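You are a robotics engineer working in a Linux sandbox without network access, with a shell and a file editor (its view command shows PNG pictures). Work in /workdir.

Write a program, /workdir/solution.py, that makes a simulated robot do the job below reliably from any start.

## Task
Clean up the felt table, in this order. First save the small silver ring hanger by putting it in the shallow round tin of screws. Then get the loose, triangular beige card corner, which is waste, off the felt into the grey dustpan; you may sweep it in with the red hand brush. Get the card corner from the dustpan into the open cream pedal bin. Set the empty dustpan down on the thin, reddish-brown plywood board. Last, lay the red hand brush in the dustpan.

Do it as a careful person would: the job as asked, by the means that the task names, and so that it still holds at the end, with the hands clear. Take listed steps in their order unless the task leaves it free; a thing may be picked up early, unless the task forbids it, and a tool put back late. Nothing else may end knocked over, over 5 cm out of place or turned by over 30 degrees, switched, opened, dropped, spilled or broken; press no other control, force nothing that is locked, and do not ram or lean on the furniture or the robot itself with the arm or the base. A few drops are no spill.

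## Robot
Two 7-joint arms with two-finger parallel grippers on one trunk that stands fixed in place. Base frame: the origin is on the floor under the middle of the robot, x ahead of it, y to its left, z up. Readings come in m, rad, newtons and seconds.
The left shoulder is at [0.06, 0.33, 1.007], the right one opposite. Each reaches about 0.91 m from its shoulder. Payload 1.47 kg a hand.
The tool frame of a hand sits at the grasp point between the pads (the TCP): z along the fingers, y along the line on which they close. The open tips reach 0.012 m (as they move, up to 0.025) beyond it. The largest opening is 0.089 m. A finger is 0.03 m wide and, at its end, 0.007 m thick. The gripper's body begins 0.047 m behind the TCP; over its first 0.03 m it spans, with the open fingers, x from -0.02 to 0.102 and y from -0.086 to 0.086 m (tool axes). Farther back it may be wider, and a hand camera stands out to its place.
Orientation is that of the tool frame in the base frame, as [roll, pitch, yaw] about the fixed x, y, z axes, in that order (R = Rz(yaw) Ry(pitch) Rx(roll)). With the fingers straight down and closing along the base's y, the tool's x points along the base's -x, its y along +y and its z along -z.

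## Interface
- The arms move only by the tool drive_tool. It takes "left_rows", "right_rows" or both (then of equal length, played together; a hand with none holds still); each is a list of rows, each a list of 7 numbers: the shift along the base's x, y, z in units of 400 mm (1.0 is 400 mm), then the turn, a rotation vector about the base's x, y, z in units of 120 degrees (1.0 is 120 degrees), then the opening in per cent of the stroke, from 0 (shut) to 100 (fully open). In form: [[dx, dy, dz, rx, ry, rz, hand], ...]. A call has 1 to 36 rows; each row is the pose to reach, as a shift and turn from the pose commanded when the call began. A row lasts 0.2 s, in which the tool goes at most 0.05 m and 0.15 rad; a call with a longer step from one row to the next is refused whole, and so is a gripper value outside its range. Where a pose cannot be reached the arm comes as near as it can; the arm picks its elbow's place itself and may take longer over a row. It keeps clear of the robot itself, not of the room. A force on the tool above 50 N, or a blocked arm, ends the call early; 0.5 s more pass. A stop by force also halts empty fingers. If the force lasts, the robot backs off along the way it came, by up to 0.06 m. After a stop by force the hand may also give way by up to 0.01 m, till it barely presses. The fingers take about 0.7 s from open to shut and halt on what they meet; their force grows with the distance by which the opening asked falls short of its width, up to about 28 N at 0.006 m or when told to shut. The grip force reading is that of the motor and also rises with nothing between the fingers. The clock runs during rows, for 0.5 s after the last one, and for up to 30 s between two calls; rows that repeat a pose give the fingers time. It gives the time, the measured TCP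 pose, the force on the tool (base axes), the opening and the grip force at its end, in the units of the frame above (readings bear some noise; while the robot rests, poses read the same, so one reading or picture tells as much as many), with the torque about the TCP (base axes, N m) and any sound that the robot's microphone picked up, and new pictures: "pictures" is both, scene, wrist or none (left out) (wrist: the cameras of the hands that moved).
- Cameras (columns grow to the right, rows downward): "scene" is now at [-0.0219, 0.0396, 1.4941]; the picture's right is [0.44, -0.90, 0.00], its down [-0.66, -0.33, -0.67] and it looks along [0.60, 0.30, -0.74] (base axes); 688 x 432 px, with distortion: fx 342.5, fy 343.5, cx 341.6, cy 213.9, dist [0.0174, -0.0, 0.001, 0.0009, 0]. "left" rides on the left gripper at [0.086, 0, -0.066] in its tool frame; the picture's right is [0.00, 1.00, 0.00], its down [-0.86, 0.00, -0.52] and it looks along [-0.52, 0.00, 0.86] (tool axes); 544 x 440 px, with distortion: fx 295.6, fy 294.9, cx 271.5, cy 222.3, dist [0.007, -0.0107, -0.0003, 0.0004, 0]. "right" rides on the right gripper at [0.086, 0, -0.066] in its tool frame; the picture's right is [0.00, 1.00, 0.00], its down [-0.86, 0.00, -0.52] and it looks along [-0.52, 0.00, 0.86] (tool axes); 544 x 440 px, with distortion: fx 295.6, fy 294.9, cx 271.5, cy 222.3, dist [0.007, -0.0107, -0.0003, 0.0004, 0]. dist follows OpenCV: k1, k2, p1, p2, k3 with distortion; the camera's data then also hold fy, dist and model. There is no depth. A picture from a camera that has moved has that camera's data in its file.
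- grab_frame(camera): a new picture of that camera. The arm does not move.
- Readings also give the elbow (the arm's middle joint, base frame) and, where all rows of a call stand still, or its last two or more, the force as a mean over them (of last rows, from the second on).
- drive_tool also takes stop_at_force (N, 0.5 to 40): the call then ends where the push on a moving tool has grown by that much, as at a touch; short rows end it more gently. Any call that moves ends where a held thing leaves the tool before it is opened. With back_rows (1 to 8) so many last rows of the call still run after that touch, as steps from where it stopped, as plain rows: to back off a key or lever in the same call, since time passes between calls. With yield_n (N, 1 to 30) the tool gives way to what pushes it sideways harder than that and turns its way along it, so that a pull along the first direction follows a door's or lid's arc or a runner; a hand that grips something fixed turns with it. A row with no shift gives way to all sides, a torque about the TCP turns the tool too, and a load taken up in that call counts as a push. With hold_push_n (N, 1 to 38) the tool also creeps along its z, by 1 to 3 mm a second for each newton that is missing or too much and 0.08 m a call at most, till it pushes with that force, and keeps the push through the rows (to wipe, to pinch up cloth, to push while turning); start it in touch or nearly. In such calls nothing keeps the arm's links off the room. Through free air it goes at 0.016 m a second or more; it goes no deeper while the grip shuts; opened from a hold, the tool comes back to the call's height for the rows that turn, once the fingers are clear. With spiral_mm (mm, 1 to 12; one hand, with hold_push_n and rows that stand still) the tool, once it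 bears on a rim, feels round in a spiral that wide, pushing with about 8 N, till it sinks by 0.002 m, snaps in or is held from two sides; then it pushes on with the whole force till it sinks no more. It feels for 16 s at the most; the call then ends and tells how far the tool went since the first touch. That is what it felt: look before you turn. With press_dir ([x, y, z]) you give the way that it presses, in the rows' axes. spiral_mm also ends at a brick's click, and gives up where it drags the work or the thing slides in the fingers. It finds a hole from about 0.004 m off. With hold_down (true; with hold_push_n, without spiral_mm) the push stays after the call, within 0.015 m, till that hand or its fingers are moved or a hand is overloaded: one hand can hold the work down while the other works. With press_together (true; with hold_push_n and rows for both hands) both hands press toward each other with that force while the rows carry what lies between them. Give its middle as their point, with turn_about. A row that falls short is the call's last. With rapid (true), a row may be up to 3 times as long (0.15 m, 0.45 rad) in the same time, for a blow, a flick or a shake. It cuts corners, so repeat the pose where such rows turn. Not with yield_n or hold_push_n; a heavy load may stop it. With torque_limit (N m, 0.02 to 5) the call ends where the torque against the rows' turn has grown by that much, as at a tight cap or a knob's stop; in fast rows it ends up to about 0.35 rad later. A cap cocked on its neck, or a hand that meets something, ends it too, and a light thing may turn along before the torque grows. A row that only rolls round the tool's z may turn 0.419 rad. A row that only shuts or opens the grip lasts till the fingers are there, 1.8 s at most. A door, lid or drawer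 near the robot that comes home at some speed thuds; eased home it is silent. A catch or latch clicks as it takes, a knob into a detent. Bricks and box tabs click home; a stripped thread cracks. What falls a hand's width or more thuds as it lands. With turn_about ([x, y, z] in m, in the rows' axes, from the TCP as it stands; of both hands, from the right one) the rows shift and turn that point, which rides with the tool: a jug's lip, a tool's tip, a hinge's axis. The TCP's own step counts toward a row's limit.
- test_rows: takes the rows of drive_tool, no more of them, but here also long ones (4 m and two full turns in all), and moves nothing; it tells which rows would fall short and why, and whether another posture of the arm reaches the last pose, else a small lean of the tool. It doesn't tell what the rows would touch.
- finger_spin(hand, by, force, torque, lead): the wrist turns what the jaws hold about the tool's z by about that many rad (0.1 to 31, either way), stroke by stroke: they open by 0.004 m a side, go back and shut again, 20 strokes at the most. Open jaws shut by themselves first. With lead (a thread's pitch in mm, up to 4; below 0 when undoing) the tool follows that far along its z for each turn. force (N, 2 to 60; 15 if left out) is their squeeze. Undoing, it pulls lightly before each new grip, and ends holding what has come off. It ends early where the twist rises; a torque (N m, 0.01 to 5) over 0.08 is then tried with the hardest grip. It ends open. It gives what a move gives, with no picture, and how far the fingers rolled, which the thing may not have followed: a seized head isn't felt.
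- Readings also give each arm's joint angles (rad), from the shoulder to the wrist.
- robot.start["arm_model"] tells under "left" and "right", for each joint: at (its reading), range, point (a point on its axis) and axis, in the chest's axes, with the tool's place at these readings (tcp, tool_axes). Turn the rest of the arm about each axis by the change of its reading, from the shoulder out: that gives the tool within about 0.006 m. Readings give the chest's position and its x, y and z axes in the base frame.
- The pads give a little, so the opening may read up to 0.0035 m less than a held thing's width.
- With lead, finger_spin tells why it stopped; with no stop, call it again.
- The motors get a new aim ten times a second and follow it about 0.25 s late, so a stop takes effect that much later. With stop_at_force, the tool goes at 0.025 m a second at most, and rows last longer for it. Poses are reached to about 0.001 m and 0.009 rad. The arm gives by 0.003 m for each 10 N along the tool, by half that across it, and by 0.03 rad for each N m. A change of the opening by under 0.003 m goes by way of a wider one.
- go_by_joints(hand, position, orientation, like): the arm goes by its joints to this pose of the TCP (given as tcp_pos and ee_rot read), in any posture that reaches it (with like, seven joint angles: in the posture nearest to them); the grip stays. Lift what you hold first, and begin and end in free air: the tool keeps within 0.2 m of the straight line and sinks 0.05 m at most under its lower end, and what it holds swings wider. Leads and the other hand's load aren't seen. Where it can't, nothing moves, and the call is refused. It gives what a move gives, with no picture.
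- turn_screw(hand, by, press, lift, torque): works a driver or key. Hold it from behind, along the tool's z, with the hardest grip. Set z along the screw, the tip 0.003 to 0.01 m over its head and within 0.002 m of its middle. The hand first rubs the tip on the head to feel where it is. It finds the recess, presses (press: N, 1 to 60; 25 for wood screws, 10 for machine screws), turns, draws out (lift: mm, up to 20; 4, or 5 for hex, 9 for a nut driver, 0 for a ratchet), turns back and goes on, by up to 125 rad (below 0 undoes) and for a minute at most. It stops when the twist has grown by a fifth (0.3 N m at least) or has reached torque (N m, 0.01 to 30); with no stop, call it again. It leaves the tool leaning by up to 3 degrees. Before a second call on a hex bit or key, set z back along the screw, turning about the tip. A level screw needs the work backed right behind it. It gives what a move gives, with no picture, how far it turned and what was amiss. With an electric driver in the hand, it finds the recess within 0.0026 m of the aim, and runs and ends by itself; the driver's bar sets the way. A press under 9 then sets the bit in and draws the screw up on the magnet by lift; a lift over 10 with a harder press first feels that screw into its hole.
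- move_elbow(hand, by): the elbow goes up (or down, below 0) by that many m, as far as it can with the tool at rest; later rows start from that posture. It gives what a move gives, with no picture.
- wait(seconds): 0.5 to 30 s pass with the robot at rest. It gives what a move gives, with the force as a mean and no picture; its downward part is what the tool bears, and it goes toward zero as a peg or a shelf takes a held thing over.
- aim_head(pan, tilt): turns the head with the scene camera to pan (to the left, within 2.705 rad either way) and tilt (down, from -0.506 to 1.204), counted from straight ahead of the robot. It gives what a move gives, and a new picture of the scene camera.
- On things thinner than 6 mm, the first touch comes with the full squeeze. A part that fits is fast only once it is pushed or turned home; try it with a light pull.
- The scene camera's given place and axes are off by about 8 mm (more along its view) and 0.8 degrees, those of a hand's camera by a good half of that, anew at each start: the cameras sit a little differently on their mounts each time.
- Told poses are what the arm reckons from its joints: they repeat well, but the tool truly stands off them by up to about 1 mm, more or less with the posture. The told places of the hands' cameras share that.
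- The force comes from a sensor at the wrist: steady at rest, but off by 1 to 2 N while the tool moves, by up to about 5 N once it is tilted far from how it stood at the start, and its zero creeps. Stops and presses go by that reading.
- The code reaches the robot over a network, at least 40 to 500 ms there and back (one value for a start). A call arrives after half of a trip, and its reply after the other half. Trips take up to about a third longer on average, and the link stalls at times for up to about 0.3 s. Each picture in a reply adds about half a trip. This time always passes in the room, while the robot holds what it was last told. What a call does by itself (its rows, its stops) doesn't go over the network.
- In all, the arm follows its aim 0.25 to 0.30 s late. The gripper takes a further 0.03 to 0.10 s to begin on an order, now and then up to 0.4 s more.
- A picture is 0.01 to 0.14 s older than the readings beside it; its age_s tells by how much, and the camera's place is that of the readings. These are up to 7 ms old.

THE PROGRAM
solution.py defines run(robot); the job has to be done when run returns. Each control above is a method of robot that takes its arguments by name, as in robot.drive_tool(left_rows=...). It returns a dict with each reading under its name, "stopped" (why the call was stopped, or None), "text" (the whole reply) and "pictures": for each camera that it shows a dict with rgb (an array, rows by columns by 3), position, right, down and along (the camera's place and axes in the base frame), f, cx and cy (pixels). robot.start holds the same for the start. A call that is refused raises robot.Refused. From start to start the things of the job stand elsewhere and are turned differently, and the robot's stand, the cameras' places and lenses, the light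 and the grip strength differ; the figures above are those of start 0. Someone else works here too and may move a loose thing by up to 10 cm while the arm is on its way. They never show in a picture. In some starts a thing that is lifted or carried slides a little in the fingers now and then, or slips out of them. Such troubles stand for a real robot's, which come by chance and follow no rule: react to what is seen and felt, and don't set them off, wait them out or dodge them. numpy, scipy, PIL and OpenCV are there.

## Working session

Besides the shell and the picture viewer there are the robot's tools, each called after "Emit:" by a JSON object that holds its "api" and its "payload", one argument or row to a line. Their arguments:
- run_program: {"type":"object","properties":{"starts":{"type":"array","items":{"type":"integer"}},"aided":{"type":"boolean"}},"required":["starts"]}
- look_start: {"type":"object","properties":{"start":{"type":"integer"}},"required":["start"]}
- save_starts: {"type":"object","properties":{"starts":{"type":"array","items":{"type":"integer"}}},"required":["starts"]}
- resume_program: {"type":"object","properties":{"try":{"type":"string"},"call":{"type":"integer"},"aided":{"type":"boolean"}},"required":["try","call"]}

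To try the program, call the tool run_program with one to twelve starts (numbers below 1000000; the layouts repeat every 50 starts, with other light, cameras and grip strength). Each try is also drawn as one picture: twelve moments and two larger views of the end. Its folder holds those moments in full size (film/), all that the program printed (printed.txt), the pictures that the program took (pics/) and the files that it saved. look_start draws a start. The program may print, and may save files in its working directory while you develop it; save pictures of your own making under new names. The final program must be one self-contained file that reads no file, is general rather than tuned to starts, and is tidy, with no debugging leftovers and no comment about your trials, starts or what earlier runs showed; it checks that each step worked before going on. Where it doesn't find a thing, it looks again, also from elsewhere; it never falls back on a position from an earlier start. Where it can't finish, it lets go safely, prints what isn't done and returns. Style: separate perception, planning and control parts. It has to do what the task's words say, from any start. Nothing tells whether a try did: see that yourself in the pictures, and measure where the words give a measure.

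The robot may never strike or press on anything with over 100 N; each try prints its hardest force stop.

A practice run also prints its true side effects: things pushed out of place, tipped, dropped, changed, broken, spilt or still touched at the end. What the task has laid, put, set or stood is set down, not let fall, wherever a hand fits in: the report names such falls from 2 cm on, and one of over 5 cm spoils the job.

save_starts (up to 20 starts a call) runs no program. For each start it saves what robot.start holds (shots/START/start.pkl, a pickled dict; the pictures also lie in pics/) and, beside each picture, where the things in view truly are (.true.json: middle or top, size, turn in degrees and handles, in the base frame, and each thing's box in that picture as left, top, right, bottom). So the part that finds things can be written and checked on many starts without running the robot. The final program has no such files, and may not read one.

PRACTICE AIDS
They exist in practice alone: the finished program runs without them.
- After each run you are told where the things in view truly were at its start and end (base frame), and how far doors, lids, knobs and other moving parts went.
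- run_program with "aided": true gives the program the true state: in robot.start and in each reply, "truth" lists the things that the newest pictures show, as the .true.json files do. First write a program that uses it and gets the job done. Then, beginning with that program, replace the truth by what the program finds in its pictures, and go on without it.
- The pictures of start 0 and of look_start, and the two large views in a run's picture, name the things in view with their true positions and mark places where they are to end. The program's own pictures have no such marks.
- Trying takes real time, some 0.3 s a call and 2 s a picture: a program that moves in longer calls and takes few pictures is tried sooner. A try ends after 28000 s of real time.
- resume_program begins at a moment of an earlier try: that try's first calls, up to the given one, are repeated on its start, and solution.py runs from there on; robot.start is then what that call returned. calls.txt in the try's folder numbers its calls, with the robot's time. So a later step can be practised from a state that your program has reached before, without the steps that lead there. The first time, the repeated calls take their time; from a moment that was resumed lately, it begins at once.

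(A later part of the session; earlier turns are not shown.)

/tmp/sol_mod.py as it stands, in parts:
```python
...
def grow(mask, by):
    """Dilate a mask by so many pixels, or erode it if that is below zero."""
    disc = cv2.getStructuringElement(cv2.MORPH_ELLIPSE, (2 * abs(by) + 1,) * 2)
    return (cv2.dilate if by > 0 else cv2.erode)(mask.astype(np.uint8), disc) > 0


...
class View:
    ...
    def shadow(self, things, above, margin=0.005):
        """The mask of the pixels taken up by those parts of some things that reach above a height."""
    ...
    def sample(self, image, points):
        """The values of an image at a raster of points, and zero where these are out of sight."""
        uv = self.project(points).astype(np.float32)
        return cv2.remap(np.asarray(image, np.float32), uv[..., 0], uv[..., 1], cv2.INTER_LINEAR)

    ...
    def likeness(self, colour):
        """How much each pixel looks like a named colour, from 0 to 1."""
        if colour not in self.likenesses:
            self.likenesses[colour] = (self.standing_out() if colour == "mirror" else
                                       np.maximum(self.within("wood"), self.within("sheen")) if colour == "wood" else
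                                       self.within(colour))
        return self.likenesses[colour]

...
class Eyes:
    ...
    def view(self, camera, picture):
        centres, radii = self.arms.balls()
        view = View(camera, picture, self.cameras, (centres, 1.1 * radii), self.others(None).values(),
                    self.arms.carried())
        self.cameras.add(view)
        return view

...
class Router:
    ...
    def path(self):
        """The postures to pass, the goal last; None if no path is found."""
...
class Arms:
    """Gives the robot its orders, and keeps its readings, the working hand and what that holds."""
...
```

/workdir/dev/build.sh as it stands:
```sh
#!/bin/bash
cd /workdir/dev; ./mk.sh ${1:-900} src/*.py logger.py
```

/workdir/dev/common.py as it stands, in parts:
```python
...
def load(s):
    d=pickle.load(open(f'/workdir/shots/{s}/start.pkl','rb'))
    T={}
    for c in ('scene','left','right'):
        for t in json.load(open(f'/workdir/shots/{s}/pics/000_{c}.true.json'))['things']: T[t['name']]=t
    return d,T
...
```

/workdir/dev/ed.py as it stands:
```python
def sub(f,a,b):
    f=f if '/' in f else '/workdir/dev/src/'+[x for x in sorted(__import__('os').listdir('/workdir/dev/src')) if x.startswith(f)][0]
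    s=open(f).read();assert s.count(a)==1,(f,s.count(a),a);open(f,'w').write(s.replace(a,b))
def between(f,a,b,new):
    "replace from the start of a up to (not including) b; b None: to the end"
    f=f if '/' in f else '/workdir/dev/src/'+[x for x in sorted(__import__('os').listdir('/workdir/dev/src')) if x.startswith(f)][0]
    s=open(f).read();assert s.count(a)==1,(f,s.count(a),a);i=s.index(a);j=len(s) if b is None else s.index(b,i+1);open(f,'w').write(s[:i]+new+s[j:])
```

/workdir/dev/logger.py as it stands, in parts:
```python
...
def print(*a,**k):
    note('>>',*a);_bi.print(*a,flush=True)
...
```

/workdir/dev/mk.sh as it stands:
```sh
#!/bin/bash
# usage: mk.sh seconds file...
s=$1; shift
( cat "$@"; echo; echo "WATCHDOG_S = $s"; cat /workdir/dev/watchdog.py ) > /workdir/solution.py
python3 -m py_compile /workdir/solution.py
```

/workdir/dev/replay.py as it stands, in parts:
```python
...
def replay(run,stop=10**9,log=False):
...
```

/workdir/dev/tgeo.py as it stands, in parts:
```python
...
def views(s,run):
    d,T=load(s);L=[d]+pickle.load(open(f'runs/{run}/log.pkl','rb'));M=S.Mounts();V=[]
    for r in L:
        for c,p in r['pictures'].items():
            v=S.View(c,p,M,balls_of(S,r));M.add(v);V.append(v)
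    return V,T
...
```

```bash
cd /workdir && for r in 025_start9 026_start59 031_start109 032_start109 036_start159; do echo == $r; grep -m1 "^survey" runs/$r/log.txt | cut -c1-330; grep -m1 "\[brush" runs/$r/log.txt | cut -c1-200;  grep "find brush [0-9b]" runs/$r/log.txt | head -2;  grep -B2 "===== take brush" runs/$r/log.txt | cut -c1-100; done; python - <<'EOF'
import pickle,numpy as np
T,W,F,J=pickle.load(open('/tmp/t159.pkl','rb'))
for k,(i,p,R) in T.items(): print(k,i,p.round(3),round(np.degrees(np.arctan2(R[1,0],R[0,0]))))
print(W,F)
EOF
```

```text
== 025_start9
survey ['bin 11/-2', 'dustpan 6/-0', 'board 4/-0', 'card 8/-4', 'tin 15/-0', 'hanger 5/-3'] [Wall(normal=array([ 0.701,  0.701, -0.13 ]), offset=np.float64(0.32664324577107967))] (array([ 0.707, -0.707,  0.   ]), np.float64(0.4550000000000005))
134  216.2 drive r p[ 0.786 -0.493  0.98 ] w0.0300 g27 F[-0.4 -0.9 -1.7]  [brush (0.828, -0.502, 0.954, -16.0, 1) rel[0.035 0.009 0.035]]
  find brush 4/-2
  find brush 3/-2
  find brush 4/-2
  transfer right c2.8 g0.6 x-0.04 lean 33 roll -30 1.2s
===== take brush None
== 026_start59
survey ['bin 7/-1', 'dustpan 6/0', 'board 9/-0', 'card 9/-3', 'tin 17/-0', 'hanger 8/-0'] [Wall(normal=array([ 0.695,  0.707, -0.13 ]), offset=np.float64(0.3316363227508262))] (array([ 0.713, -0.701,  0.   ]), np.float64(0.4550000000000005))
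151  220.4 drive r p[ 0.842 -0.379  0.866] w0.0300 g23 F[ 0.8  0.  -1.7]  [brush (0.884, -0.387, 0.839, -16.0, 0) rel[0.034 0.009 0.036]]
  find brush 2/-1
  find brush 0/-1
  find brush 2/-1
  transfer right c2.8 g0.6 x-0.04 lean 33 roll -30 0.7s
===== take brush None
== 031_start109
survey ['bin 3/-2', 'dustpan 1/0', 'board 4/-0', 'card 1/-3', 'tin 10/-0', 'hanger 1/-3'] [Wall(normal=array([ 0.701,  0.701, -0.13 ]), offset=np.float64(0.33365464716119864))] (array([ 0.707, -0.707,  0.   ]), np.float64(0.4500000000000005))
149  256.9 drive r p[ 0.845 -0.383  0.866] w0.0388 g27 F[-0.2  0.  -0.4]  [brush (0.884, -0.387, 0.839, -18.0, 1) rel[0.03  0.006 0.037]]
  find brush 5/-171
  find brush 4/-0
  find brush 5/-171
  transfer right c2.2 g0.3 x0.04 lean 41 roll -30 0.7s
===== take brush None
--
>> Trying again: something has moved.
  transfer right c2.6 g0.6 x-0.04 lean 33 roll -30 0.7s
===== take brush None
--
  find dustpan 6/-0
  transfer right c2.8 g0.6 x-0.04 lean 33 roll -30 0.4s
===== take brush None
== 032_start109
survey ['bin 4/-2', 'dustpan 1/-0', 'board 2/-0', 'card 2/-3', 'tin 10/-0', 'hanger 2/0'] [Wall(normal=array([ 0.689,  0.713, -0.13 ]), offset=np.float64(0.3218998330657714))] (array([ 0.719, -0.695,  0.   ]), np.float64(0.4550000000000005))
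134  241.1 drive r p[ 0.801 -0.37   0.865] w0.0220 g28 F[ 0.2  0.6 -0.6]  [brush (0.885, -0.384, 0.839, -8.0, 27) rel[0.075 0.017 0.045]]
  find brush 6/-172
  find brush 4/-0
  find brush 6/-172
  transfer right c2.3 g0.3 x0.04 lean 37 roll -22 0.9s
===== take brush None
--
  transfer None 0.2s
>> relay brush direct 4.8 None 0s
===== take brush None
== 036_start159
survey ['bin 3/-2', 'dustpan 5/-0', 'board 9/0', 'card 2/-4', 'tin 5/-0', 'hanger 4/-3'] [Wall(normal=array([ 0.701,  0.701, -0.13 ]), offset=np.float64(0.32664324577107956))] (array([ 0.707, -0.707,  0.   ]), np.float64(0.4500000000000005))
  find brush 4/-2
bin 0 [ 0.567 -0.249  0.8  ] 142
dustpan 0 [ 0.726 -0.79   0.804] 130
board 0 [ 0.725 -0.789  0.8  ] 130
tin 0 [ 0.308 -0.899  0.8  ] 0
brush 0 [ 0.88  -0.387  0.8  ] -19
[(array([ 0.70114014,  0.70114014, -0.12963414]), np.float64(0.288080538125425))] (array([ 0.70710678, -0.70710678,  0.        ]), np.float64(0.4500000000000005))
```

```bash
cd /workdir/dev && cat src/35_fit.py
```

```text
# ======================================================================================
# Perception: finding things by their outlines and colours
# ======================================================================================

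# fill: the share of the outline that has the right colours; clear: the share of its surroundings
# that shows what should lie beneath; seen: the share of the thing that the best picture shows.
Sighting = namedtuple("Sighting", "thing score fill clear seen")

TABLE_GRID = ((0.1, -1.2), (1.2, 1.2))


def covers(thing, low, high, point):
    local = thing.pose.local(point)[:2]
    return bool((local > low).all() and (local < high).all())


def level_at(point, things):
    """The height of what a thing at this point rests on."""
    if "dustpan" in things and covers(things["dustpan"], *PAN_BODY, point):
        return things["dustpan"].pose.p[2] + PAN_FLOOR
    if "board" in things and covers(things["board"], -BOARD_HALF, BOARD_HALF, point):
        return TABLE + BOARD_TOP
    return TABLE


def resting(shape, x, y, yaw, others):
    """A thing at a place on the table, at the height of what lies there."""
    if shape.name in ("board", "bin"):
        return Thing(shape, Pose.flat(x, y, yaw))
    return Thing(shape, Pose.flat(x, y, yaw, level_at(Pose.flat(x, y, yaw).place(shape.middle), others)))


class Backdrop:
    """What one picture would show without a certain thing, and where that thing would be hidden."""

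    def __init__(self, view, shape, level, others):
        above = level + shape.highs[:, 2].max() / 3
        self.view, self.open = view, view.free & ~view.shadow(others.values(), above)
        self.match = view.likeness("felt")
        for points, colour in ((pose.place(part.points), part.colour) for other, pose in others.values() for part in other.parts):
            if points[:, 2].max() <= above + 0.004:
                area = np.zeros(view.size, np.uint8)
                paint(area, view.outline(view.pose.local(points)), 1)
                self.match = np.maximum(self.match, area * view.likeness(colour.split()[0]))
        if shape is HANGER:
            self.match = self.match * (1 - view.likeness("mirror"))

    def evidence(self, colour):
        """How much each pixel speaks for a colour rather than for the backdrop, from -1 to 1."""
        if colour.endswith(" or shade"):
            return np.maximum(self.evidence(colour.split()[0]), 0)
        like = self.view.likeness(colour)
        return (like - np.maximum(self.match, 1 - like)) * self.open


class Window:
    """The part of a picture round a thing, scaled to suit the thing's size."""

    def __init__(self, backdrop, thing):
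        self.backdrop, self.view, self.camera, self.shape = backdrop, backdrop.view, backdrop.view.pose, thing.shape
        radius, middle = self.shape.radius, thing.pose.place(self.shape.middle)
        self.rim = np.clip(0.3 * radius, 0.008, 0.02)
        low, high = self.shape.lows.min(0) - 0.03, self.shape.highs.max(0) + 0.03
        bounds = drum((0.24, 0), (0.24, high[2])) if self.shape is BIN else box(*np.ravel((low, high), "F"))
        span = self.view.outline(self.camera.local(thing.pose.place(bounds)))
        limits = np.array(self.view.size[::-1]) - 1
        self.low, high = np.clip([span.min(0), span.max(0)] if span is not None else np.zeros((2, 2)), 0, limits)
        self.depth = max(self.camera.local(middle)[2], 0.1)
        self.scale = min(self.depth / self.view.focal[0] / max(radius / 70, 0.0006), 3.0)
        self.size = tuple(((high - self.low) * self.scale).astype(int) + 1)
        self.colours = sorted({part.colour for part in self.shape.parts})
        self.evidence = [self.cut(backdrop.evidence(colour)) for colour in self.colours]

    def cut(self, image):
        image = np.asarray(image, np.float32)
        to_image = np.column_stack([np.eye(2) / self.scale, self.low])
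        return cv2.warpAffine(blur(image, 0.4 / self.scale) if self.scale < 0.7 else image, to_image, self.size,
                              flags=cv2.INTER_LINEAR | cv2.WARP_INVERSE_MAP)

    def labels(self, pose):
        """For each pixel, which of the thing's colours it would show: 1, 2, ..., or 0 for none."""
        seen_from = self.camera.inverse() @ pose
        labels = np.zeros(self.size[::-1], np.uint8)
        for k in np.argsort(-norm(seen_from.place(self.shape.lows + self.shape.highs) + seen_from.p)):
            points, colour = self.shape.parts[k]
            outline = self.view.outline(seen_from.place(points))
            if outline is not None:
                paint(labels, (outline - self.low) * self.scale, 1 + self.colours.index(colour))
        return labels

    def score(self, pose):
        """The evidence for a pose, in pixels of the picture."""
        labels = self.labels(pose)
        return sum(evidence[labels == k + 1].sum() for k, evidence in enumerate(self.evidence)) / self.scale ** 2

    def tally(self, pose):
        """The pixels in sight within the outline and how many fit, and the same for a rim round it."""
        labels, in_sight = self.labels(pose), self.cut(self.backdrop.open) > 0.5
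        fitting = 0.0
        for k, colour in enumerate(self.colours):
            fits = self.cut(self.view.likeness(colour)) if colour == "dark" else (self.evidence[k] + 1) / 2
            fitting += fits[(labels == k + 1) & in_sight].sum()
        rim = self.rim * self.view.focal[0] / self.depth * self.scale
        away = cv2.distanceTransform((labels == 0).astype(np.uint8), cv2.DIST_L2, 3)
        around = (away > 0.3 * rim) & (away < 1.3 * rim) & in_sight
        clear = self.cut(self.backdrop.match)[around].sum()
        return np.array([np.count_nonzero(labels * in_sight), fitting, around.sum(), clear]) / self.scale ** 2


class EdgeWindow:
    """A close picture of a large thing, judged by its edges; the thing may seem a little larger or smaller."""

    OFFSETS = np.linspace(-0.012, 0.012, 25)
    SIZES = np.array([0.97, 0.985, 1.0, 1.015])
    BREADTH = 20

    def __init__(self, backdrop, thing):
        self.backdrop, self.view, self.camera = backdrop, backdrop.view, backdrop.view.pose
        edges, middle = thing.shape.edges, thing.shape.edges.mean((0, 1))
        self.edges = middle + (edges - middle) * self.SIZES[:, None, None, None]
        self.lengthwise = abs(edges[:, 1] - edges[:, 0]).argmax(1) == 0
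        self.field = np.dstack([*self.view.edges, np.ones(self.view.size)]).astype(np.float32)
        self.field *= grow(backdrop.open, -2)[..., None]

    def responses(self, pose):
        """For each size and edge, the pixels in sight and how many lie on a like edge at each sideways offset."""
        ends = (self.camera.inverse() @ pose).place(self.edges.reshape(-1, 2, 3))
        first, last = self.view.pixels(ends[:, 0]), self.view.pixels(ends[:, 1])
        length = norm(last - first) * (ends[..., 2].min(1) > 0.06)
        nx, ny = unit((last - first)[:, ::-1] * (1, -1) + 1e-6).T
        sideways = np.stack([nx, ny], 1) * self.view.focal[0] / np.maximum(ends[..., 2].mean(1), 0.06)[:, None]
        spots = np.linspace(first, last, 14)[1:-1, :, None] + sideways[:, None] * self.OFFSETS[:, None]
        spots = spots.reshape(12, -1, 2).astype(np.float32)
        found = cv2.remap(self.field, spots, None, cv2.INTER_LINEAR).mean(0).reshape(len(ends), -1, 3)
        alike = found[..., 0] * (ny * ny - nx * nx)[:, None] + found[..., 1] * (2 * nx * ny)[:, None]
        return ((length * found[:, len(self.OFFSETS) // 2, 2]).reshape(len(self.SIZES), -1),
                (length[:, None] * np.maximum(alike, 0)).reshape(len(self.SIZES), -1, len(self.OFFSETS)))

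    def scores(self, alike):
        return self.BREADTH * (alike * (1 - abs(self.OFFSETS) / 0.012)).max(-1).sum(-1)

    def score(self, pose):
        return self.scores(self.responses(pose)[1]).max()

    def tally(self, pose):
        """As for a window; of the edges along and across the thing, those that fit worse count."""
        in_sight, alike = self.responses(pose)
        size = self.scores(alike).argmax()
        in_sight, met = in_sight[size], alike[size][:, abs(self.OFFSETS) < 0.0025].max(1)
        fill = min((met[kind].sum() + 10) / (in_sight[kind].sum() + 15) for kind in (self.lengthwise, ~self.lengthwise))
        return self.BREADTH * in_sight.sum() * np.array([1, fill, 1, 1])


def by_edges(shape, view):
    return view.close and shape is BIN or view.camera != "scene" and shape is PAN


def share_in_sight(backdrop, thing):
    shape = thing.shape
    points = shape.edges.mean(1) if by_edges(shape, backdrop.view) else 0.8 * shape.skin + 0.2 * shape.middle
    return float(backdrop.view.sample(backdrop.open, thing.pose.place(points)[None]).mean())


def fit(thing, backdrops, others, anchor=None):
    """Move and turn a thing till its outline fits the pictures best; None if they do not show it.

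    Where the pictures leave it open, the thing keeps to the anchor, its last known pose.
    """
    shape, level = thing.shape, thing.pose.p[2]
    if max(share_in_sight(backdrop, thing) for backdrop in backdrops) < 0.1:
        return None
    windows = [(EdgeWindow if by_edges(shape, backdrop.view) else Window)(backdrop, thing) for backdrop in backdrops]
    arm = 0.6 * norm(shape.corners[:, :2]).max()
    area = sum(window.tally(thing.pose)[0] for window in windows)

    def score(state):
        pose = Pose.flat(state[0], state[1], state[2] / arm, level)
        off = [*(pose.p - anchor.p)[:2], arm * wrap(pose.yaw - anchor.yaw)] if anchor else 0
        return sum(window.score(pose) for window in windows) - area * np.minimum(np.abs(off), 0.03).sum()

    state, axes = np.array([*thing.pose.p[:2], thing.pose.yaw * arm]), rot_z(thing.pose.yaw).T
    if shape is TIN or shape is BIN and all(window.view.close for window in windows):
        axes = axes[:2]
    elif shape is BIN and thing.pose is not anchor:
        state = climb(score, state, 0.012, axes[:2])
        state = max((state + (0, 0, yaw * arm) for yaw in wrap(turns(60))), key=score)
    state = climb(score, state, min(0.012, 0.25 * shape.radius), axes)
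    found = resting(shape, state[0], state[1], state[2] / arm, others)
    inside, fitting, around, clear = sum(window.tally(found.pose) for window in windows)
    seen = max(share_in_sight(window.backdrop, found) for window in windows)
    return Sighting(found, score(state), fitting / max(inside, 20), clear / max(around, 20), seen)


def climb(score, state, step, axes):
    """A local maximum, found by trial steps that shrink."""
    best = score(state)
    for _ in range(60):
        before = state
        for axis in axes:
            for trial in (state + step * axis, state - step * axis):
                value = score(trial)
                if value > best:
                    best, state = value, trial
                    break
        if state is before:
            step /= 2
            if step < 0.0003:
                break
        elif score(2 * state - before) > best:
            state = 2 * state - before
            best = score(state)
    return state


def plan_scores(shape, backdrops, grid, yaws):
    """For each turn and place of a low thing, how well the pictures, laid flat, match its plan."""
    half = int(norm(shape.corners[:, :2]).max() / grid.cell) + 10
    layers = {}
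    for part, low, high in zip(shape.parts, shape.lows[:, 2], shape.highs[:, 2]):
        if part.colour != "dark":
            layers.setdefault((part.colour, round((0.8 * low + 0.2 * high) / 0.02) * 0.02), []).append(part)
    maps = {(colour, z): flat_map(backdrops, [b.evidence(colour) for b in backdrops], grid.points(TABLE + z))
            for colour, z in layers}
    clutter = flat_map(backdrops, [(1 - b.match) * b.open for b in backdrops], grid.points(TABLE))
    clutter_weight = 0.7 if shape.radius > 0.1 else 2.0
    scores = np.zeros((len(yaws), *grid.shape), np.float32)
    for score, yaw in zip(scores, yaws):
        whole = np.zeros((2 * half + 1,) * 2, bool)
        for key, parts in layers.items():
            plan = np.zeros(whole.shape, np.uint8)
            for part in parts:
                paint(plan, (part.points @ rot_z(yaw).T)[:, 1::-1] / grid.cell + half, 1)
            score += correlate(maps[key], plan)
            whole |= plan > 0
        rim = grow(whole, 8 if shape.radius < 0.1 else 5) & ~grow(whole, 3)
        score -= correlate(clutter, rim * clutter_weight * whole.sum() / rim.sum())
    return scores


def bin_scores(backdrops, grid):
    """For each place of the bin, how much of its wall the pictures show there."""
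    score = np.zeros(grid.shape)
    for backdrop in backdrops:
        cream = backdrop.evidence("cream")
        for outward, height in product(ring(1, 0, 12), (0.06, 0.14, 0.22, 0.3)):
            points = grid.points(TABLE + height) + 0.12 * outward
            ray = backdrop.view.pose.p - points
            score += backdrop.view.sample(cream, points) * np.maximum(ray @ outward, 0) / norm(ray) ** 3
    return score[None]


def rough_places(shape, backdrops, others, bounds, count):
    """The places within reach where the pictures best match a thing's colours."""
    backdrops = [backdrop for backdrop in backdrops if not (backdrop.view.close and len(shape.edges))]
    if not backdrops:
        return
    grid = Grid(*bounds, np.clip(shape.radius / 14, 0.002, 0.012))
    yaws = turns(1 if shape is TIN else 12 if shape.radius < 0.03 else 24)
    scores = bin_scores(backdrops, grid) if shape is BIN else plan_scores(shape, backdrops, grid, yaws)
    reach = np.minimum(*(norm(grid.points(TABLE) - shoulder) for shoulder in SHOULDER.values()))
    best = scores.max(0) * (reach < (1.1 if shape.name in ("brush", "board") else 0.93))
    for _ in range(count):
        row, col = np.unravel_index(best.argmax(), best.shape)
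        if best[row, col] <= 0:
            return
        yield resting(shape, *grid.point(row, col, TABLE)[:2], yaws[scores[:, row, col].argmax()], others)
        cv2.circle(best, (int(col), int(row)), int(np.clip(shape.radius, 0.03, 0.08) / grid.cell), 0, -1)


def correlate(image, kernel):
    return cv2.filter2D(image, -1, kernel.astype(np.float32), borderType=cv2.BORDER_CONSTANT)


def flat_map(backdrops, images, points):
    """The mean of some pictures' values at a raster of points; the nearer pictures count more."""
    total, weight = 0.0, 0.05
    for backdrop, image in zip(backdrops, images):
        near = 1 / np.maximum(norm(points - backdrop.view.pose.p), 0.3) ** 2
        total = total + near * backdrop.view.sample(image, points)
        weight = weight + near * backdrop.view.sample(backdrop.open, points)
    return (total / weight).astype(np.float32)


def hanger_in_tin(view, tin):
    """How well the hanger's outline matches the edges within the tin in a close picture, up to 1."""
    cell, half = 0.0007, 30
    points = Grid(tin.pose.p - TIN_RADIUS, tin.pose.p + TIN_RADIUS, cell).points(tin.pose.p[2] + 0.005)
    off_middle = norm((points - tin.pose.p)[..., :2])
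    inside = (off_middle < TIN_RADIUS - 0.006) * (view.sample(grow(view.free, -2), points) > 0.99)
    edges = [field * inside for field in edge_field(view.sample(view.colour[0], points), 0.012)]
    best = 0.0
    for yaw, pitch in product(turns(36), (0, 0.4, 0.8)):
        plan = np.zeros((2 * half + 1,) * 2, np.uint8)
        for part in HANGER.parts:
            paint(plan, (part.points @ (rot_z(yaw) @ rot_y(pitch)).T)[:, 1::-1] / cell + half, 1)
        wanted = edge_field(plan, 0.2)
        score = sum(correlate(field, kernel) for field, kernel in zip(edges, wanted)) / np.hypot(*wanted).sum()
        best = max(best, score[off_middle < TIN_RADIUS - 0.012].max())
    return best


def card_in_bin(view, bin_):
    """The area of the largest beige patch on the bin's floor, in a picture taken from above."""
    cell = 0.002
    points = Grid(bin_.pose.p - BIN_RADIUS, bin_.pose.p + BIN_RADIUS, cell).points(TABLE + 0.04)
    at_mouth = points + (view.pose.p - points) * (BIN_HEIGHT - 0.04) / (view.pose.p[2] - TABLE - 0.04)
    inside = np.maximum(*(norm((p - bin_.pose.p)[..., :2]) for p in (points, at_mouth))) < BIN_RADIUS - 0.012
    inside &= view.sample(view.free, points) > 0.99
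    if not inside.any():
        return 0.0
    light, red, yellow = (blur(view.sample(channel, points), 1.5) for channel in view.colour)
    beige = inside & (red + yellow > np.median((red + yellow)[inside]) + 0.12) & (light > np.median(light[inside]) + 0.1)
    areas = cv2.connectedComponentsWithStats(grow(grow(beige, -2), 2).astype(np.uint8))[2][1:, cv2.CC_STAT_AREA]
    return areas.max(initial=0) * cell ** 2


def table_front(views, things):
    """The table's front edge: the level direction from it across the table, and its offset that way."""
    grid = Grid((-0.1, -1.0), (0.8, 1.0), 0.005)
    points, rise = grid.points(TABLE), 0.0
    for view in views:
        in_sight = grow(view.sample(view.free & ~view.shadow(things.values(), 0), points) > 0.99, -3)
        felt = blur(view.sample(view.felt, points), 1.0)
        rise = rise + np.stack([cv2.Sobel(felt, cv2.CV_32F, k, 1 - k) * in_sight for k in (0, 1)], -1)
    edge = norm(rise) > 0.5
    points, rise = points[edge][:, :2], rise[edge]
    best = (-np.inf, None, None)
    for across in map(heading, np.radians(np.arange(-70, 70.1, 0.5))):
        votes, offsets = np.histogram(points @ across[:2], np.arange(-0.1, 0.55, 0.005), weights=rise @ across[:2])
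        votes = np.convolve(votes, (1, 2, 1), "same")
        best = max(best, (votes.max(), across, offsets[votes.argmax()]), key=lambda entry: entry[0])
    return best[1:]


def find_frame(views, things, front):
    """The face of the big gold frame that leans at the table's end; None if its foot is not seen."""
    (across, edge), bin_ = front, things["bin"].pose.p
    points = Grid(*TABLE_GRID, 0.005).points(TABLE)
    gold = np.zeros(points.shape[:2], bool)
    for view in views:
        seen = view.sample(view.likeness("gold") * (view.free & ~view.shadow(things.values(), 0)), points) > 0.4
        gold |= grow(grow(seen, -1), 1)
    points = points[gold & (points @ across > edge + 0.03) & (points @ across < edge + 0.85)]
    gaps = []
    for side in (1, -1):
        beyond = np.sort((points - bin_) @ np.cross(UP, across) * side)
        gaps += [(gap, side) for gap in beyond[beyond > 0.1][20:21] if gap < 0.55]
    if not gaps:
        return None
    gap, side = min(gaps)
    outward = side * np.cross(UP, across)
    normal = outward * np.cos(FRAME_LEAN) - UP * np.sin(FRAME_LEAN)
    return Wall(normal, (bin_ + (gap - 0.015) * outward) @ normal)
```

```bash
cd /workdir/dev && cat > twall2.py <<'EOF'
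import sys;sys.path.insert(0,'/workdir/dev')
import replay as R
from common import *
s0=R.src
R.src=lambda: s0()+'''
_ff=find_frame
_N=[0]
_c=Arms.call
def _cc(s,*a,**k): _N[0]+=1;return _c(s,*a,**k)
Arms.call=_cc
def find_frame(views,things,front):
    r=_ff(views,things,front)
    if r:
        print('frame',_N[0],views[-1].camera,len(views),round(r.offset,3),r.normal.round(2))
        if len(views)==1:
            v=views[0];im=v.rgb.copy();g=v.likeness("gold")*(v.free & ~v.shadow(things.values(), 0))>0.4;im2=im.copy();im2[g]=(255,0,255);cv2.imwrite('/tmp/fr_%d.png'%_N[0],np.hstack([im,im2])[...,::-1])
    return r
'''
S,job=R.replay(sys.argv[1],stop=int(sys.argv[2]))
EOF
rm -f /tmp/fr_*; OMP_NUM_THREADS=1 timeout 500 python twall2.py 036_start159 200 | head -40
```

```text
frame 3 scene 6 0.327 [ 0.7   0.7  -0.13]
frame 21 scene 7 0.327 [ 0.7   0.7  -0.13]
frame 78 right 1 0.278 [ 0.7   0.7  -0.13]
frame 80 right 1 0.337 [ 0.7   0.7  -0.13]
frame 84 right 1 0.334 [ 0.7   0.7  -0.13]
frame 85 scene 1 0.341 [ 0.7   0.7  -0.13]
frame 93 right 1 0.337 [ 0.7   0.7  -0.13]
frame 98 right 1 0.274 [ 0.7   0.7  -0.13]
frame 105 right 1 0.288 [ 0.7   0.7  -0.13]
frame 125 scene 2 0.341 [ 0.7   0.7  -0.13]
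frame 128 scene 2 0.344 [ 0.7   0.7  -0.13]
frame 134 scene 1 0.337 [ 0.7   0.7  -0.13]
frame 152 right 1 0.334 [ 0.7   0.7  -0.13]
frame 155 right 1 0.33 [ 0.7   0.7  -0.13]
frame 180 right 1 0.33 [ 0.7   0.7  -0.13]
frame 199 right 1 0.341 [ 0.7   0.7  -0.13]
stopped at (200, 'drive_tool')
```

```bash
cd /workdir && python -c "
import cv2,numpy as np
cv2.imwrite('view/a.png',np.vstack([cv2.imread('/tmp/fr_%d.png'%n) for n in (78,105)]))"
```

```text
(no output)
```

View /workdir/view/a.png

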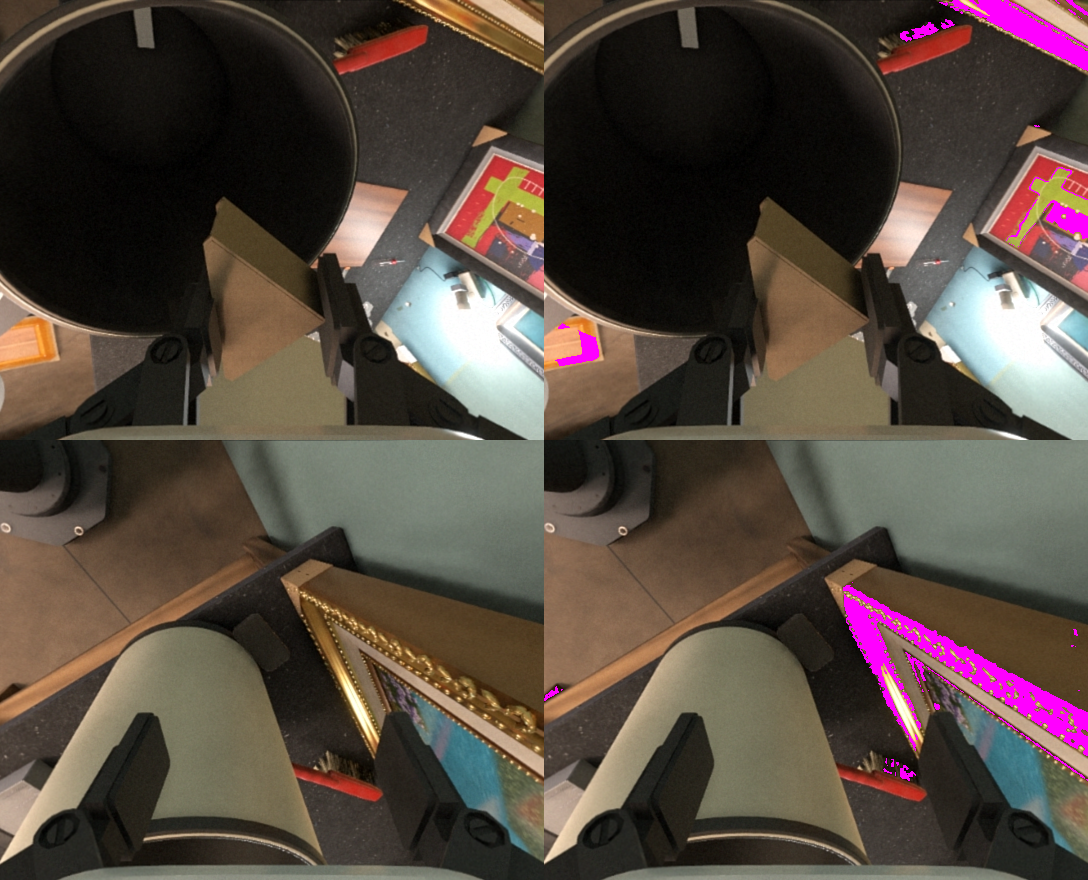

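```bash
cd /workdir/dev && cat > /tmp/e3.py <<'EOF'
import sys;sys.path.insert(0,'/workdir/dev')
from ed import *
sub('35','''        gold |= grow(grow(seen, -1), 1)
''','''        bristles = grow(view.sample(view.likeness("red"), points) > 0.6, 12)
        gold |= grow(grow(seen, -1), 1) & ~bristles
''')
EOF
python /tmp/e3.py; OMP_NUM_THREADS=1 timeout 500 python twall2.py 036_start159 200 | head -40 | cut -c1-40 | tr '\n' ';'; echo; awk '/===== look brush/{f=1} f' ../runs/032_start109/log.txt | cut -c1-170 | head -70
```

```text
frame 3 scene 6 0.327 [ 0.7   0.7  -0.13;frame 21 scene 7 0.327 [ 0.7   0.7  -0.1;frame 78 right 1 0.337 [ 0.7   0.7  -0.1;frame 80 right 1 0.341 [ 0.7   0.7  -0.1;frame 84 right 1 0.337 [ 0.7   0.7  -0.1;frame 85 scene 1 0.341 [ 0.7   0.7  -0.1;frame 93 right 1 0.348 [ 0.7   0.7  -0.1;frame 98 right 1 0.33 [ 0.7   0.7  -0.13;frame 105 right 1 0.327 [ 0.7   0.7  -0.;frame 125 scene 2 0.341 [ 0.7   0.7  -0.;frame 128 scene 2 0.344 [ 0.7   0.7  -0.;frame 134 scene 1 0.337 [ 0.7   0.7  -0.;stopped at (144, 'drive_tool');
===== look brush None
108    0.0 grab_ right
  find brush NO
109  195.7 aim_h 
  find brush NO
  vantage [ 0.686 -0.152  0.8  ] 0.48 right 0.1s
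110  197.9 drive r p[ 0.611 -0.846  0.953] w0.0888 g0 F[ 0.5 -0.3  0.1] 
  route 2 0.03 [0.08 0.04] 0.4s
111  199.8 go_by r p[ 0.655 -0.752  1.231] w0.0888 g0 F[ 0.7 -0.4 -0.9] 
112  202.2 go_by r p[ 0.608 -0.581  1.487] w0.0888 g0 F[-0.2 -0.3 -0.9] 
113  204.4 go_by r p[ 0.478 -0.341  1.659] w0.0888 g0 F[ 0.  -0.8 -0.7] 
114  205.9 go_by r p[ 0.553 -0.214  1.506] w0.0888 g0 F[ 0.  -0.6 -0.7] 
115  208.3 go_by r p[ 0.57  -0.099  1.324] w0.0888 g0 F[-0.1 -0.5 -0.3] 
116  209.7 go_by r p[ 0.533 -0.035  1.137] w0.0888 g0 F[ 0.7  0.1 -0.2] 
117    0.0 grab_ right
  find brush 6/-172
  transfer right c2.3 g0.3 x0.04 lean 37 roll -22 0.9s
===== take brush None
118  212.8 drive r p[ 0.533 -0.035  1.136] w0.0688 g0 F[ 0.2 -0.1 -0.4] 
  route 3 0.03 [0.024 0.053] 0.6s
119  214.9 go_by r p[ 0.527 -0.093  1.428] w0.0688 g0 F[ 0.3 -0.7 -0.6] 
120  216.4 go_by r p[ 0.547 -0.523  1.525] w0.0688 g0 F[ 0.7 -1.3 -1.3] 
121  217.9 go_by r p[ 0.26  -0.861  1.552] w0.0688 g0 F[ 1.6 -0.6 -0.3] 
122  220.2 go_by r p[ 0.543 -0.86   1.339] w0.0688 g0 F[ 0.6 -0.7  0. ] 
123  221.9 go_by r p[ 0.753 -0.69   1.146] w0.0688 g0 F[-0.1 -0.4 -1.1] 
124  223.6 go_by r p[ 0.841 -0.461  0.976] w0.0688 g0 F[-0.2 -0.2 -0.5] 
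125    0.0 grab_ right
  find brush 4/-0
126  226.3 drive r p[ 0.842 -0.461  0.976] w0.0688 g0 F[ 0.1 -0.3 -0.7] 
>> Trying again: something has moved.
  transfer right c4.8 g0.9 x-0.08 lean 63 roll -62 1.2s
  transfer None 0.2s
>> relay brush direct 4.8 None 0s
===== take brush None
127  228.9 drive r p[ 0.842 -0.462  0.976] w0.0460 g0 F[ 0.1 -0.1 -0.4] 
128  230.6 go_by r p[ 0.815 -0.441  0.97 ] w0.0460 g0 F[-0.4  0.  -0.4] 
129  232.1 go_by r p[ 0.796 -0.444  0.981] w0.0460 g0 F[-0.3 -0.2 -0.9] 
130    0.0 grab_ right
  find brush 3/-0
131  235.0 drive r p[ 0.788 -0.414  0.89 ] w0.0460 g0 F[ 0.1 -0.2 -0.1] 
132    0.0 grab_ right
  find brush 3/-1
133  238.9 drive r p[ 0.801 -0.37   0.866] w0.0456 g0 F[-0.1  0.  -0.7] 
134  241.1 drive r p[ 0.801 -0.37   0.865] w0.0220 g28 F[ 0.2  0.6 -0.6]  [brush (0.885, -0.384, 0.839, -8.0, 27) rel[0.075 0.017 0.045]]
135  243.5 drive r p[ 0.796 -0.44   0.982] w0.0220 g28 F[-0.1  0.1 -2.9]  [brush (0.88, -0.453, 0.954, -8.0, 27) rel[0.075 0.017 0.046]]
===== put brush dustpan
136  244.9 go_by r p[ 0.699 -0.566  0.974] w0.0220 g27 F[-0.3  0.  -2.8]  [brush (0.784, -0.586, 0.956, -4.0, 59) rel[0.075 0.017 0.045]]
137  246.3 go_by r p[ 0.559 -0.69   0.946] w0.0220 g27 F[ 0.5  0.9 -2.4]  [brush (0.641, -0.715, 0.915, -1.0, 89) rel[0.073 0.017 0.052]]
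138    0.0 grab_ right [brush (0.64, -0.717, 0.915, -1.0, 89)]
  find dustpan 1/0
139  248.5 drive r p[ 0.565 -0.686  0.874] w0.0220 g27 F[-0.7 -0.2  1.1]  [brush (0.647, -0.712, 0.849, -2.0, 89) rel[0.075 0.017 0.046]]
140    0.0 grab_ right
  find dustpan NO
141  251.1 aim_h 
  find dustpan 5/0
142  254.0 drive r p[ 0.564 -0.689  0.842] w0.0220 g28 F[-0.6 -0.1  0.6] STOP stopped in row 3 (right hand): the force on the tool changed by as much as was asked; the co
143  255.5 drive r p[ 0.565 -0.69   0.841] w0.0220 g28 F[ 0.  -0.1  1.1] STOP stopped in row 2 (right hand): the force on the tool changed by as much as was asked; the co
144  257.4 drive r p[ 0.564 -0.69   0.841] w0.0416 g0 F[ 0.   0.3 -0.1]  [brush (0.648, -0.716, 0.829, -1.0, 88) rel[0.08  0.018 0.033]]
145  259.4 drive r p[ 0.565 -0.691  0.947] w0.0416 g0 F[ 0.2 -0.1 -0.1] 
===== look brush None
146    0.0 grab_ right
  find brush** 42/-1
===== end None None
147  262.0 go_by r p[ 0.42  -0.733  1.025] w0.0416 g0 F[0.4 0.2 0.1] 
148  263.6 go_by r p[ 0.297 -0.689  1.145] w0.0416 g0 F[0.5 0.3 0.2] 
149  265.0 go_by r p[ 0.211 -0.566  1.25 ] w0.0416 g0 F[ 0.2  0.4 -0.1] 
150  266.3 aim_h 
  find tin 11/-0
>> The table is cleaned up.
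```

```bash
cd /workdir/dev && python - <<'EOF'
from common import *
d,T=load(0)
for k,t in T.items(): print(k,t['centre'],t['yaw'],t.get('size'))
EOF
cat src/10_arm.py
```

```text
picture hanger [0.69, 0.18, 0.807] 0.0 [0.033, 0.017, 0.016]
screw tin [0.669, -0.216, 0.807] 58.0 [0.084, 0.081, 0.014]
card corner [0.406, -0.177, 0.813] -137.0 [0.054, 0.054, 0.027]
dustpan [0.57, 0.088, 0.832] -90.0 [0.343, 0.245, 0.064]
pedal bin [0.527, 0.447, 0.972] 156.0 [0.25, 0.25, 0.345]
plywood backing board [0.9, 0.15, 0.802] -90.0 [0.39, 0.29, 0.004]
hand brush [0.959, 0.549, 0.839] 154.0 [0.284, 0.036, 0.078]

# ======================================================================================
# Model of the robot
# ======================================================================================

SHOULDER = {"left": np.array([0.06, 0.33, 1.007]), "right": np.array([0.06, -0.33, 1.007])}
JOINT_SIGN = {"left": np.array([-1.0, 1, -1, 1, -1, 1, -1]), "right": np.ones(7)}
JOINT_LOW = np.array([-3.054, -2.024, -3.054, -0.052, -3.054, -1.658, -3.054])
JOINT_HIGH = np.array([3.054, 2.059, 3.054, 3.159, 3.054, 3.106, 3.054])
UPPER_ARM = np.array([0.0525, 0.0, 0.293])
FOREARM = np.array([-0.0775, 0.0, 0.3425])
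WRIST_TO_TCP = np.array([-0.076, 0.0, 0.2468])
TOOL_FLIP = np.diag([-1.0, -1.0, 1.0])
FINGERS_DOWN = np.diag([-1.0, 1.0, -1.0])
FULL_OPENING = 0.089
HAND_CAMERA = Pose(np.array([0.086, 0.0, -0.066]),
                   np.array([[0.0, -0.856, -0.517], [1.0, 0.0, 0.0], [0.0, -0.517, 0.856]]))
HEAD = np.array([-0.10, 0.0, 1.55])

# Balls (x, y, z, radius) that enclose each link of the left arm; the right arm is its mirror.
LINK_BALLS = [np.array(balls) for balls in (
    [(0, 0, -.2, .066), (0, 0, -.13, .064), (0, 0, -.06, .066), (0, 0, 0, .064)],
    [(0, -.083, 0, .058), (0, -.088, .055, .052), (0, -.083, .11, .056), (0, -.04, .11, .053),
     (0, 0, .11, .054), (0, 0, .16, .052)],
    [(-.0525, 0, -.09, .051), (-.048, 0, -.045, .053), (-.025, -.01, -.01, .06),
     (0, -.02, 0, .053), (0, .025, 0, .05)],
    [(0, .073, 0, .051), (-.038, .076, .048, .047), (-.0775, .068, .095, .051),
     (-.0775, .03, .1, .05), (-.0775, 0, .1, .048), (-.0775, 0, .145, .048)],
    [(0, 0, -.16, .047), (0, .012, -.12, .044), (0, .045, -.085, .04), (0, .056, -.045, .039),
     (0, .053, 0, .047)],
    [(0, .01, 0, .046), (0, -.02, 0, .045), (-.04, -.005, .005, .049), (-.08, 0, 0, .048),
     (-.076, 0, .045, .045), (-.076, 0, .085, .043)],
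)]
PALM_BALLS = np.array([
    (0, 0, -.155, .043), (0, .012, -.122, .044), (0, -.012, -.122, .044), (0, .022, -.092, .037),
    (0, -.022, -.092, .037), (0, .028, -.068, .029), (0, -.028, -.068, .029), (0, 0, -.068, .029),
    (-.038, 0, -.1, .028), (.094, 0, -.076, .026), (.07, 0, -.098, .015), (.05, 0, -.112, .015)])


def tip_reach(opening):
    """How far the fingertips stand beyond the TCP."""
    return np.interp(opening, [0, .022, .044, .067, .089], [.025, .0255, .0238, .0195, .0123])


def hand_balls(opening):
    """Balls that enclose the gripper and its camera, in the tool frame."""
    tip, half = tip_reach(opening), opening / 2
    finger = [(x, half + .004, tip - back, .007)
              for x in (-.009, 0, .009) for back in (.007, .019, .031)]
    finger += [(0, half + .011, tip - .042, .016), (0, .044 + .3 * opening, tip - .076, .017),
               (0, .028 + .4 * opening, tip - .06, .016)]
    finger = np.array(finger)
    return np.vstack([PALM_BALLS, finger, finger * [1, -1, 1, 1]])


def link_frames(hand, joints):
    """Origins and axes of the six links and of the tool, for any batch of joint angles."""
    q = np.asarray(joints) * JOINT_SIGN[hand]
    axes = [rot_z(q[..., 0])]
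    for k in range(1, 7):
        axes.append(axes[-1] @ (rot_y if k % 2 else rot_z)(q[..., k]))
    axes[6] = axes[6] @ TOOL_FLIP
    shoulder = np.broadcast_to(SHOULDER[hand], q.shape[:-1] + (3,))
    elbow = shoulder + axes[2] @ UPPER_ARM
    wrist = elbow + axes[3] @ FOREARM
    tcp = wrist + axes[5] @ WRIST_TO_TCP
    return list(zip((shoulder, shoulder, elbow, elbow, wrist, wrist, tcp), axes))


def tool_pose(hand, joints):
    return Pose(*link_frames(hand, joints)[6])


def arm_balls(hand, joints, tool_balls):
    """Centres and radii of the balls round an arm, and the link that each belongs to."""
    mirror = [1, 1 if hand == "left" else -1, 1, 1]
    groups = [balls * mirror for balls in LINK_BALLS] + [tool_balls]
    centres = [origin[..., None, :] + balls[:, :3] @ np.swapaxes(axes, -1, -2)
               for (origin, axes), balls in zip(link_frames(hand, joints), groups)]
    link = np.repeat(np.arange(7), [len(balls) for balls in groups])
    return np.concatenate(centres, -2), np.vstack(groups)[:, 3], link


def elbow_height(hand, joints):
    """How far the elbow stands over the line from shoulder to wrist, or over the TCP if that is more."""
    shoulder, elbow, wrist, tcp = (origin for origin, _ in link_frames(hand, joints)[::2])
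    along = unit(wrist - shoulder)
    upward = unit(UP - along[..., 2:] * along + 1e-9)
    return np.maximum(((elbow - shoulder) * upward).sum(-1), (elbow - tcp)[..., 2])


def joint_room(joints):
    """The least distance of any joint from its stops."""
    return np.minimum(joints - JOINT_LOW, JOINT_HIGH - joints).min(-1)


def postures(hand, pose, count=72):
    """Joint angles that reach a tool pose, in closed form for a spread of last-joint angles."""
    q7 = np.linspace(-2.85, 2.85, count)
    axes6 = pose.R @ TOOL_FLIP @ rot_z(-q7)
    reach = pose.p - axes6 @ WRIST_TO_TCP - SHOULDER[hand]
    upper, fore = norm(UPPER_ARM), norm(FOREARM)
    cosine = (norm(reach) ** 2 - upper ** 2 - fore ** 2) / (2 * upper * fore)
    straight = np.arctan2(UPPER_ARM[0], UPPER_ARM[2]) - np.arctan2(FOREARM[0], FOREARM[2])
    q4 = straight + np.arccos(np.clip(cosine, -1, 1))
    in4 = rot_y(-q4) @ UPPER_ARM + FOREARM
    in6 = np.einsum("nji,nj->ni", axes6, reach)
    ratio = in4[:, 2] / np.hypot(in6[:, 0], in6[:, 2])
    ok = (abs(cosine) < 1) & (abs(ratio) < 1)
    q7, q4, axes6, in4, in6, ratio = (a[ok] for a in (q7, q4, axes6, in4, in6, ratio))
    found = []
    for wrist_side in (1, -1):
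        q6 = wrap(wrist_side * np.arccos(ratio) - np.arctan2(in6[:, 0], in6[:, 2]))
        in5 = np.einsum("nij,nj->ni", rot_y(q6), in6)
        q5 = wrap(np.arctan2(in4[:, 1], in4[:, 0]) - np.arctan2(in5[:, 1], in5[:, 0]))
        axes3 = axes6 @ rot_y(-q6) @ rot_z(-q5) @ rot_y(-q4)
        for side in (1, -1):
            q1 = np.arctan2(side * axes3[:, 1, 2], side * axes3[:, 0, 2])
            q2 = side * np.arccos(np.clip(axes3[:, 2, 2], -1, 1))
            q3 = np.arctan2(side * axes3[:, 2, 1], -side * axes3[:, 2, 0])
            found.append(np.stack([q1, q2, q3, q4, q5, q6, q7], 1))
    found = np.concatenate(found) * JOINT_SIGN[hand]
    return found[joint_room(found) > 0.2]


def follow(hand, joints, poses):
    """The joint angles along a line of poses when the joints move as little as they can.

    Takes a batch of start postures. Returns the angles at each pose and the worst miss.
    """
    q = np.array(joints, float)
    track, miss = [], np.zeros(len(q))
    for pose in poses:
        for sweep in range(4):
            frames = link_frames(hand, q)
            tcp, axes = frames[6]
            spin = 0.5 * np.cross(axes, pose.R, axis=-2).sum(-1)
            error = np.concatenate([pose.p - tcp, 0.3 * spin], -1)
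            if sweep == 3 or norm(error).max() < 3e-4:
                break
            axis = np.stack([R[..., 1 if k % 2 else 2] for k, (_, R) in enumerate(frames)], 1)
            axis = axis * JOINT_SIGN[hand][:, None]
            lever = tcp[:, None] - np.stack([origin for origin, _ in frames], 1)
            jac = np.concatenate([np.cross(axis, lever), 0.3 * axis], -1)
            gram = np.swapaxes(jac, 1, 2) @ jac + 3e-5 * np.eye(6)
            q = q + np.clip((jac @ np.linalg.solve(gram, error[..., None]))[..., 0], -0.4, 0.4)
        track.append(q)
        miss = np.maximum(miss, norm(error))
    return np.stack(track, 1), miss
Traceback (most recent call last):
  File "<stdin>", line 3, in <module>
KeyError: 'yaw'
```

View /workdir/start0/pics/000_scene.png

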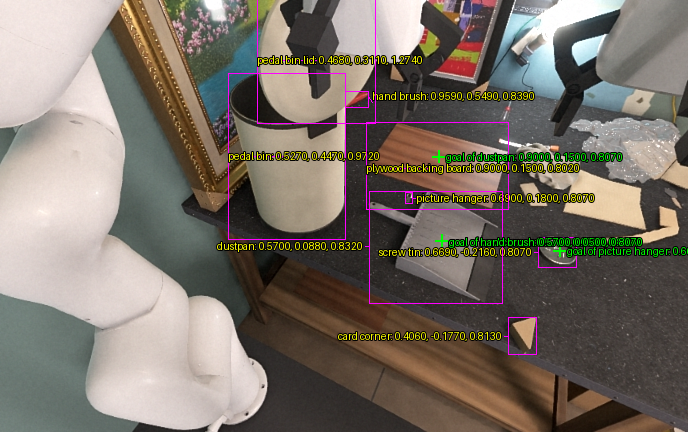

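```bash
cd /workdir && dev/build.sh 1200 && rm -rf /tmp/src_037 && cp -r dev/src /tmp/src_037
```

```text
(no output)
```

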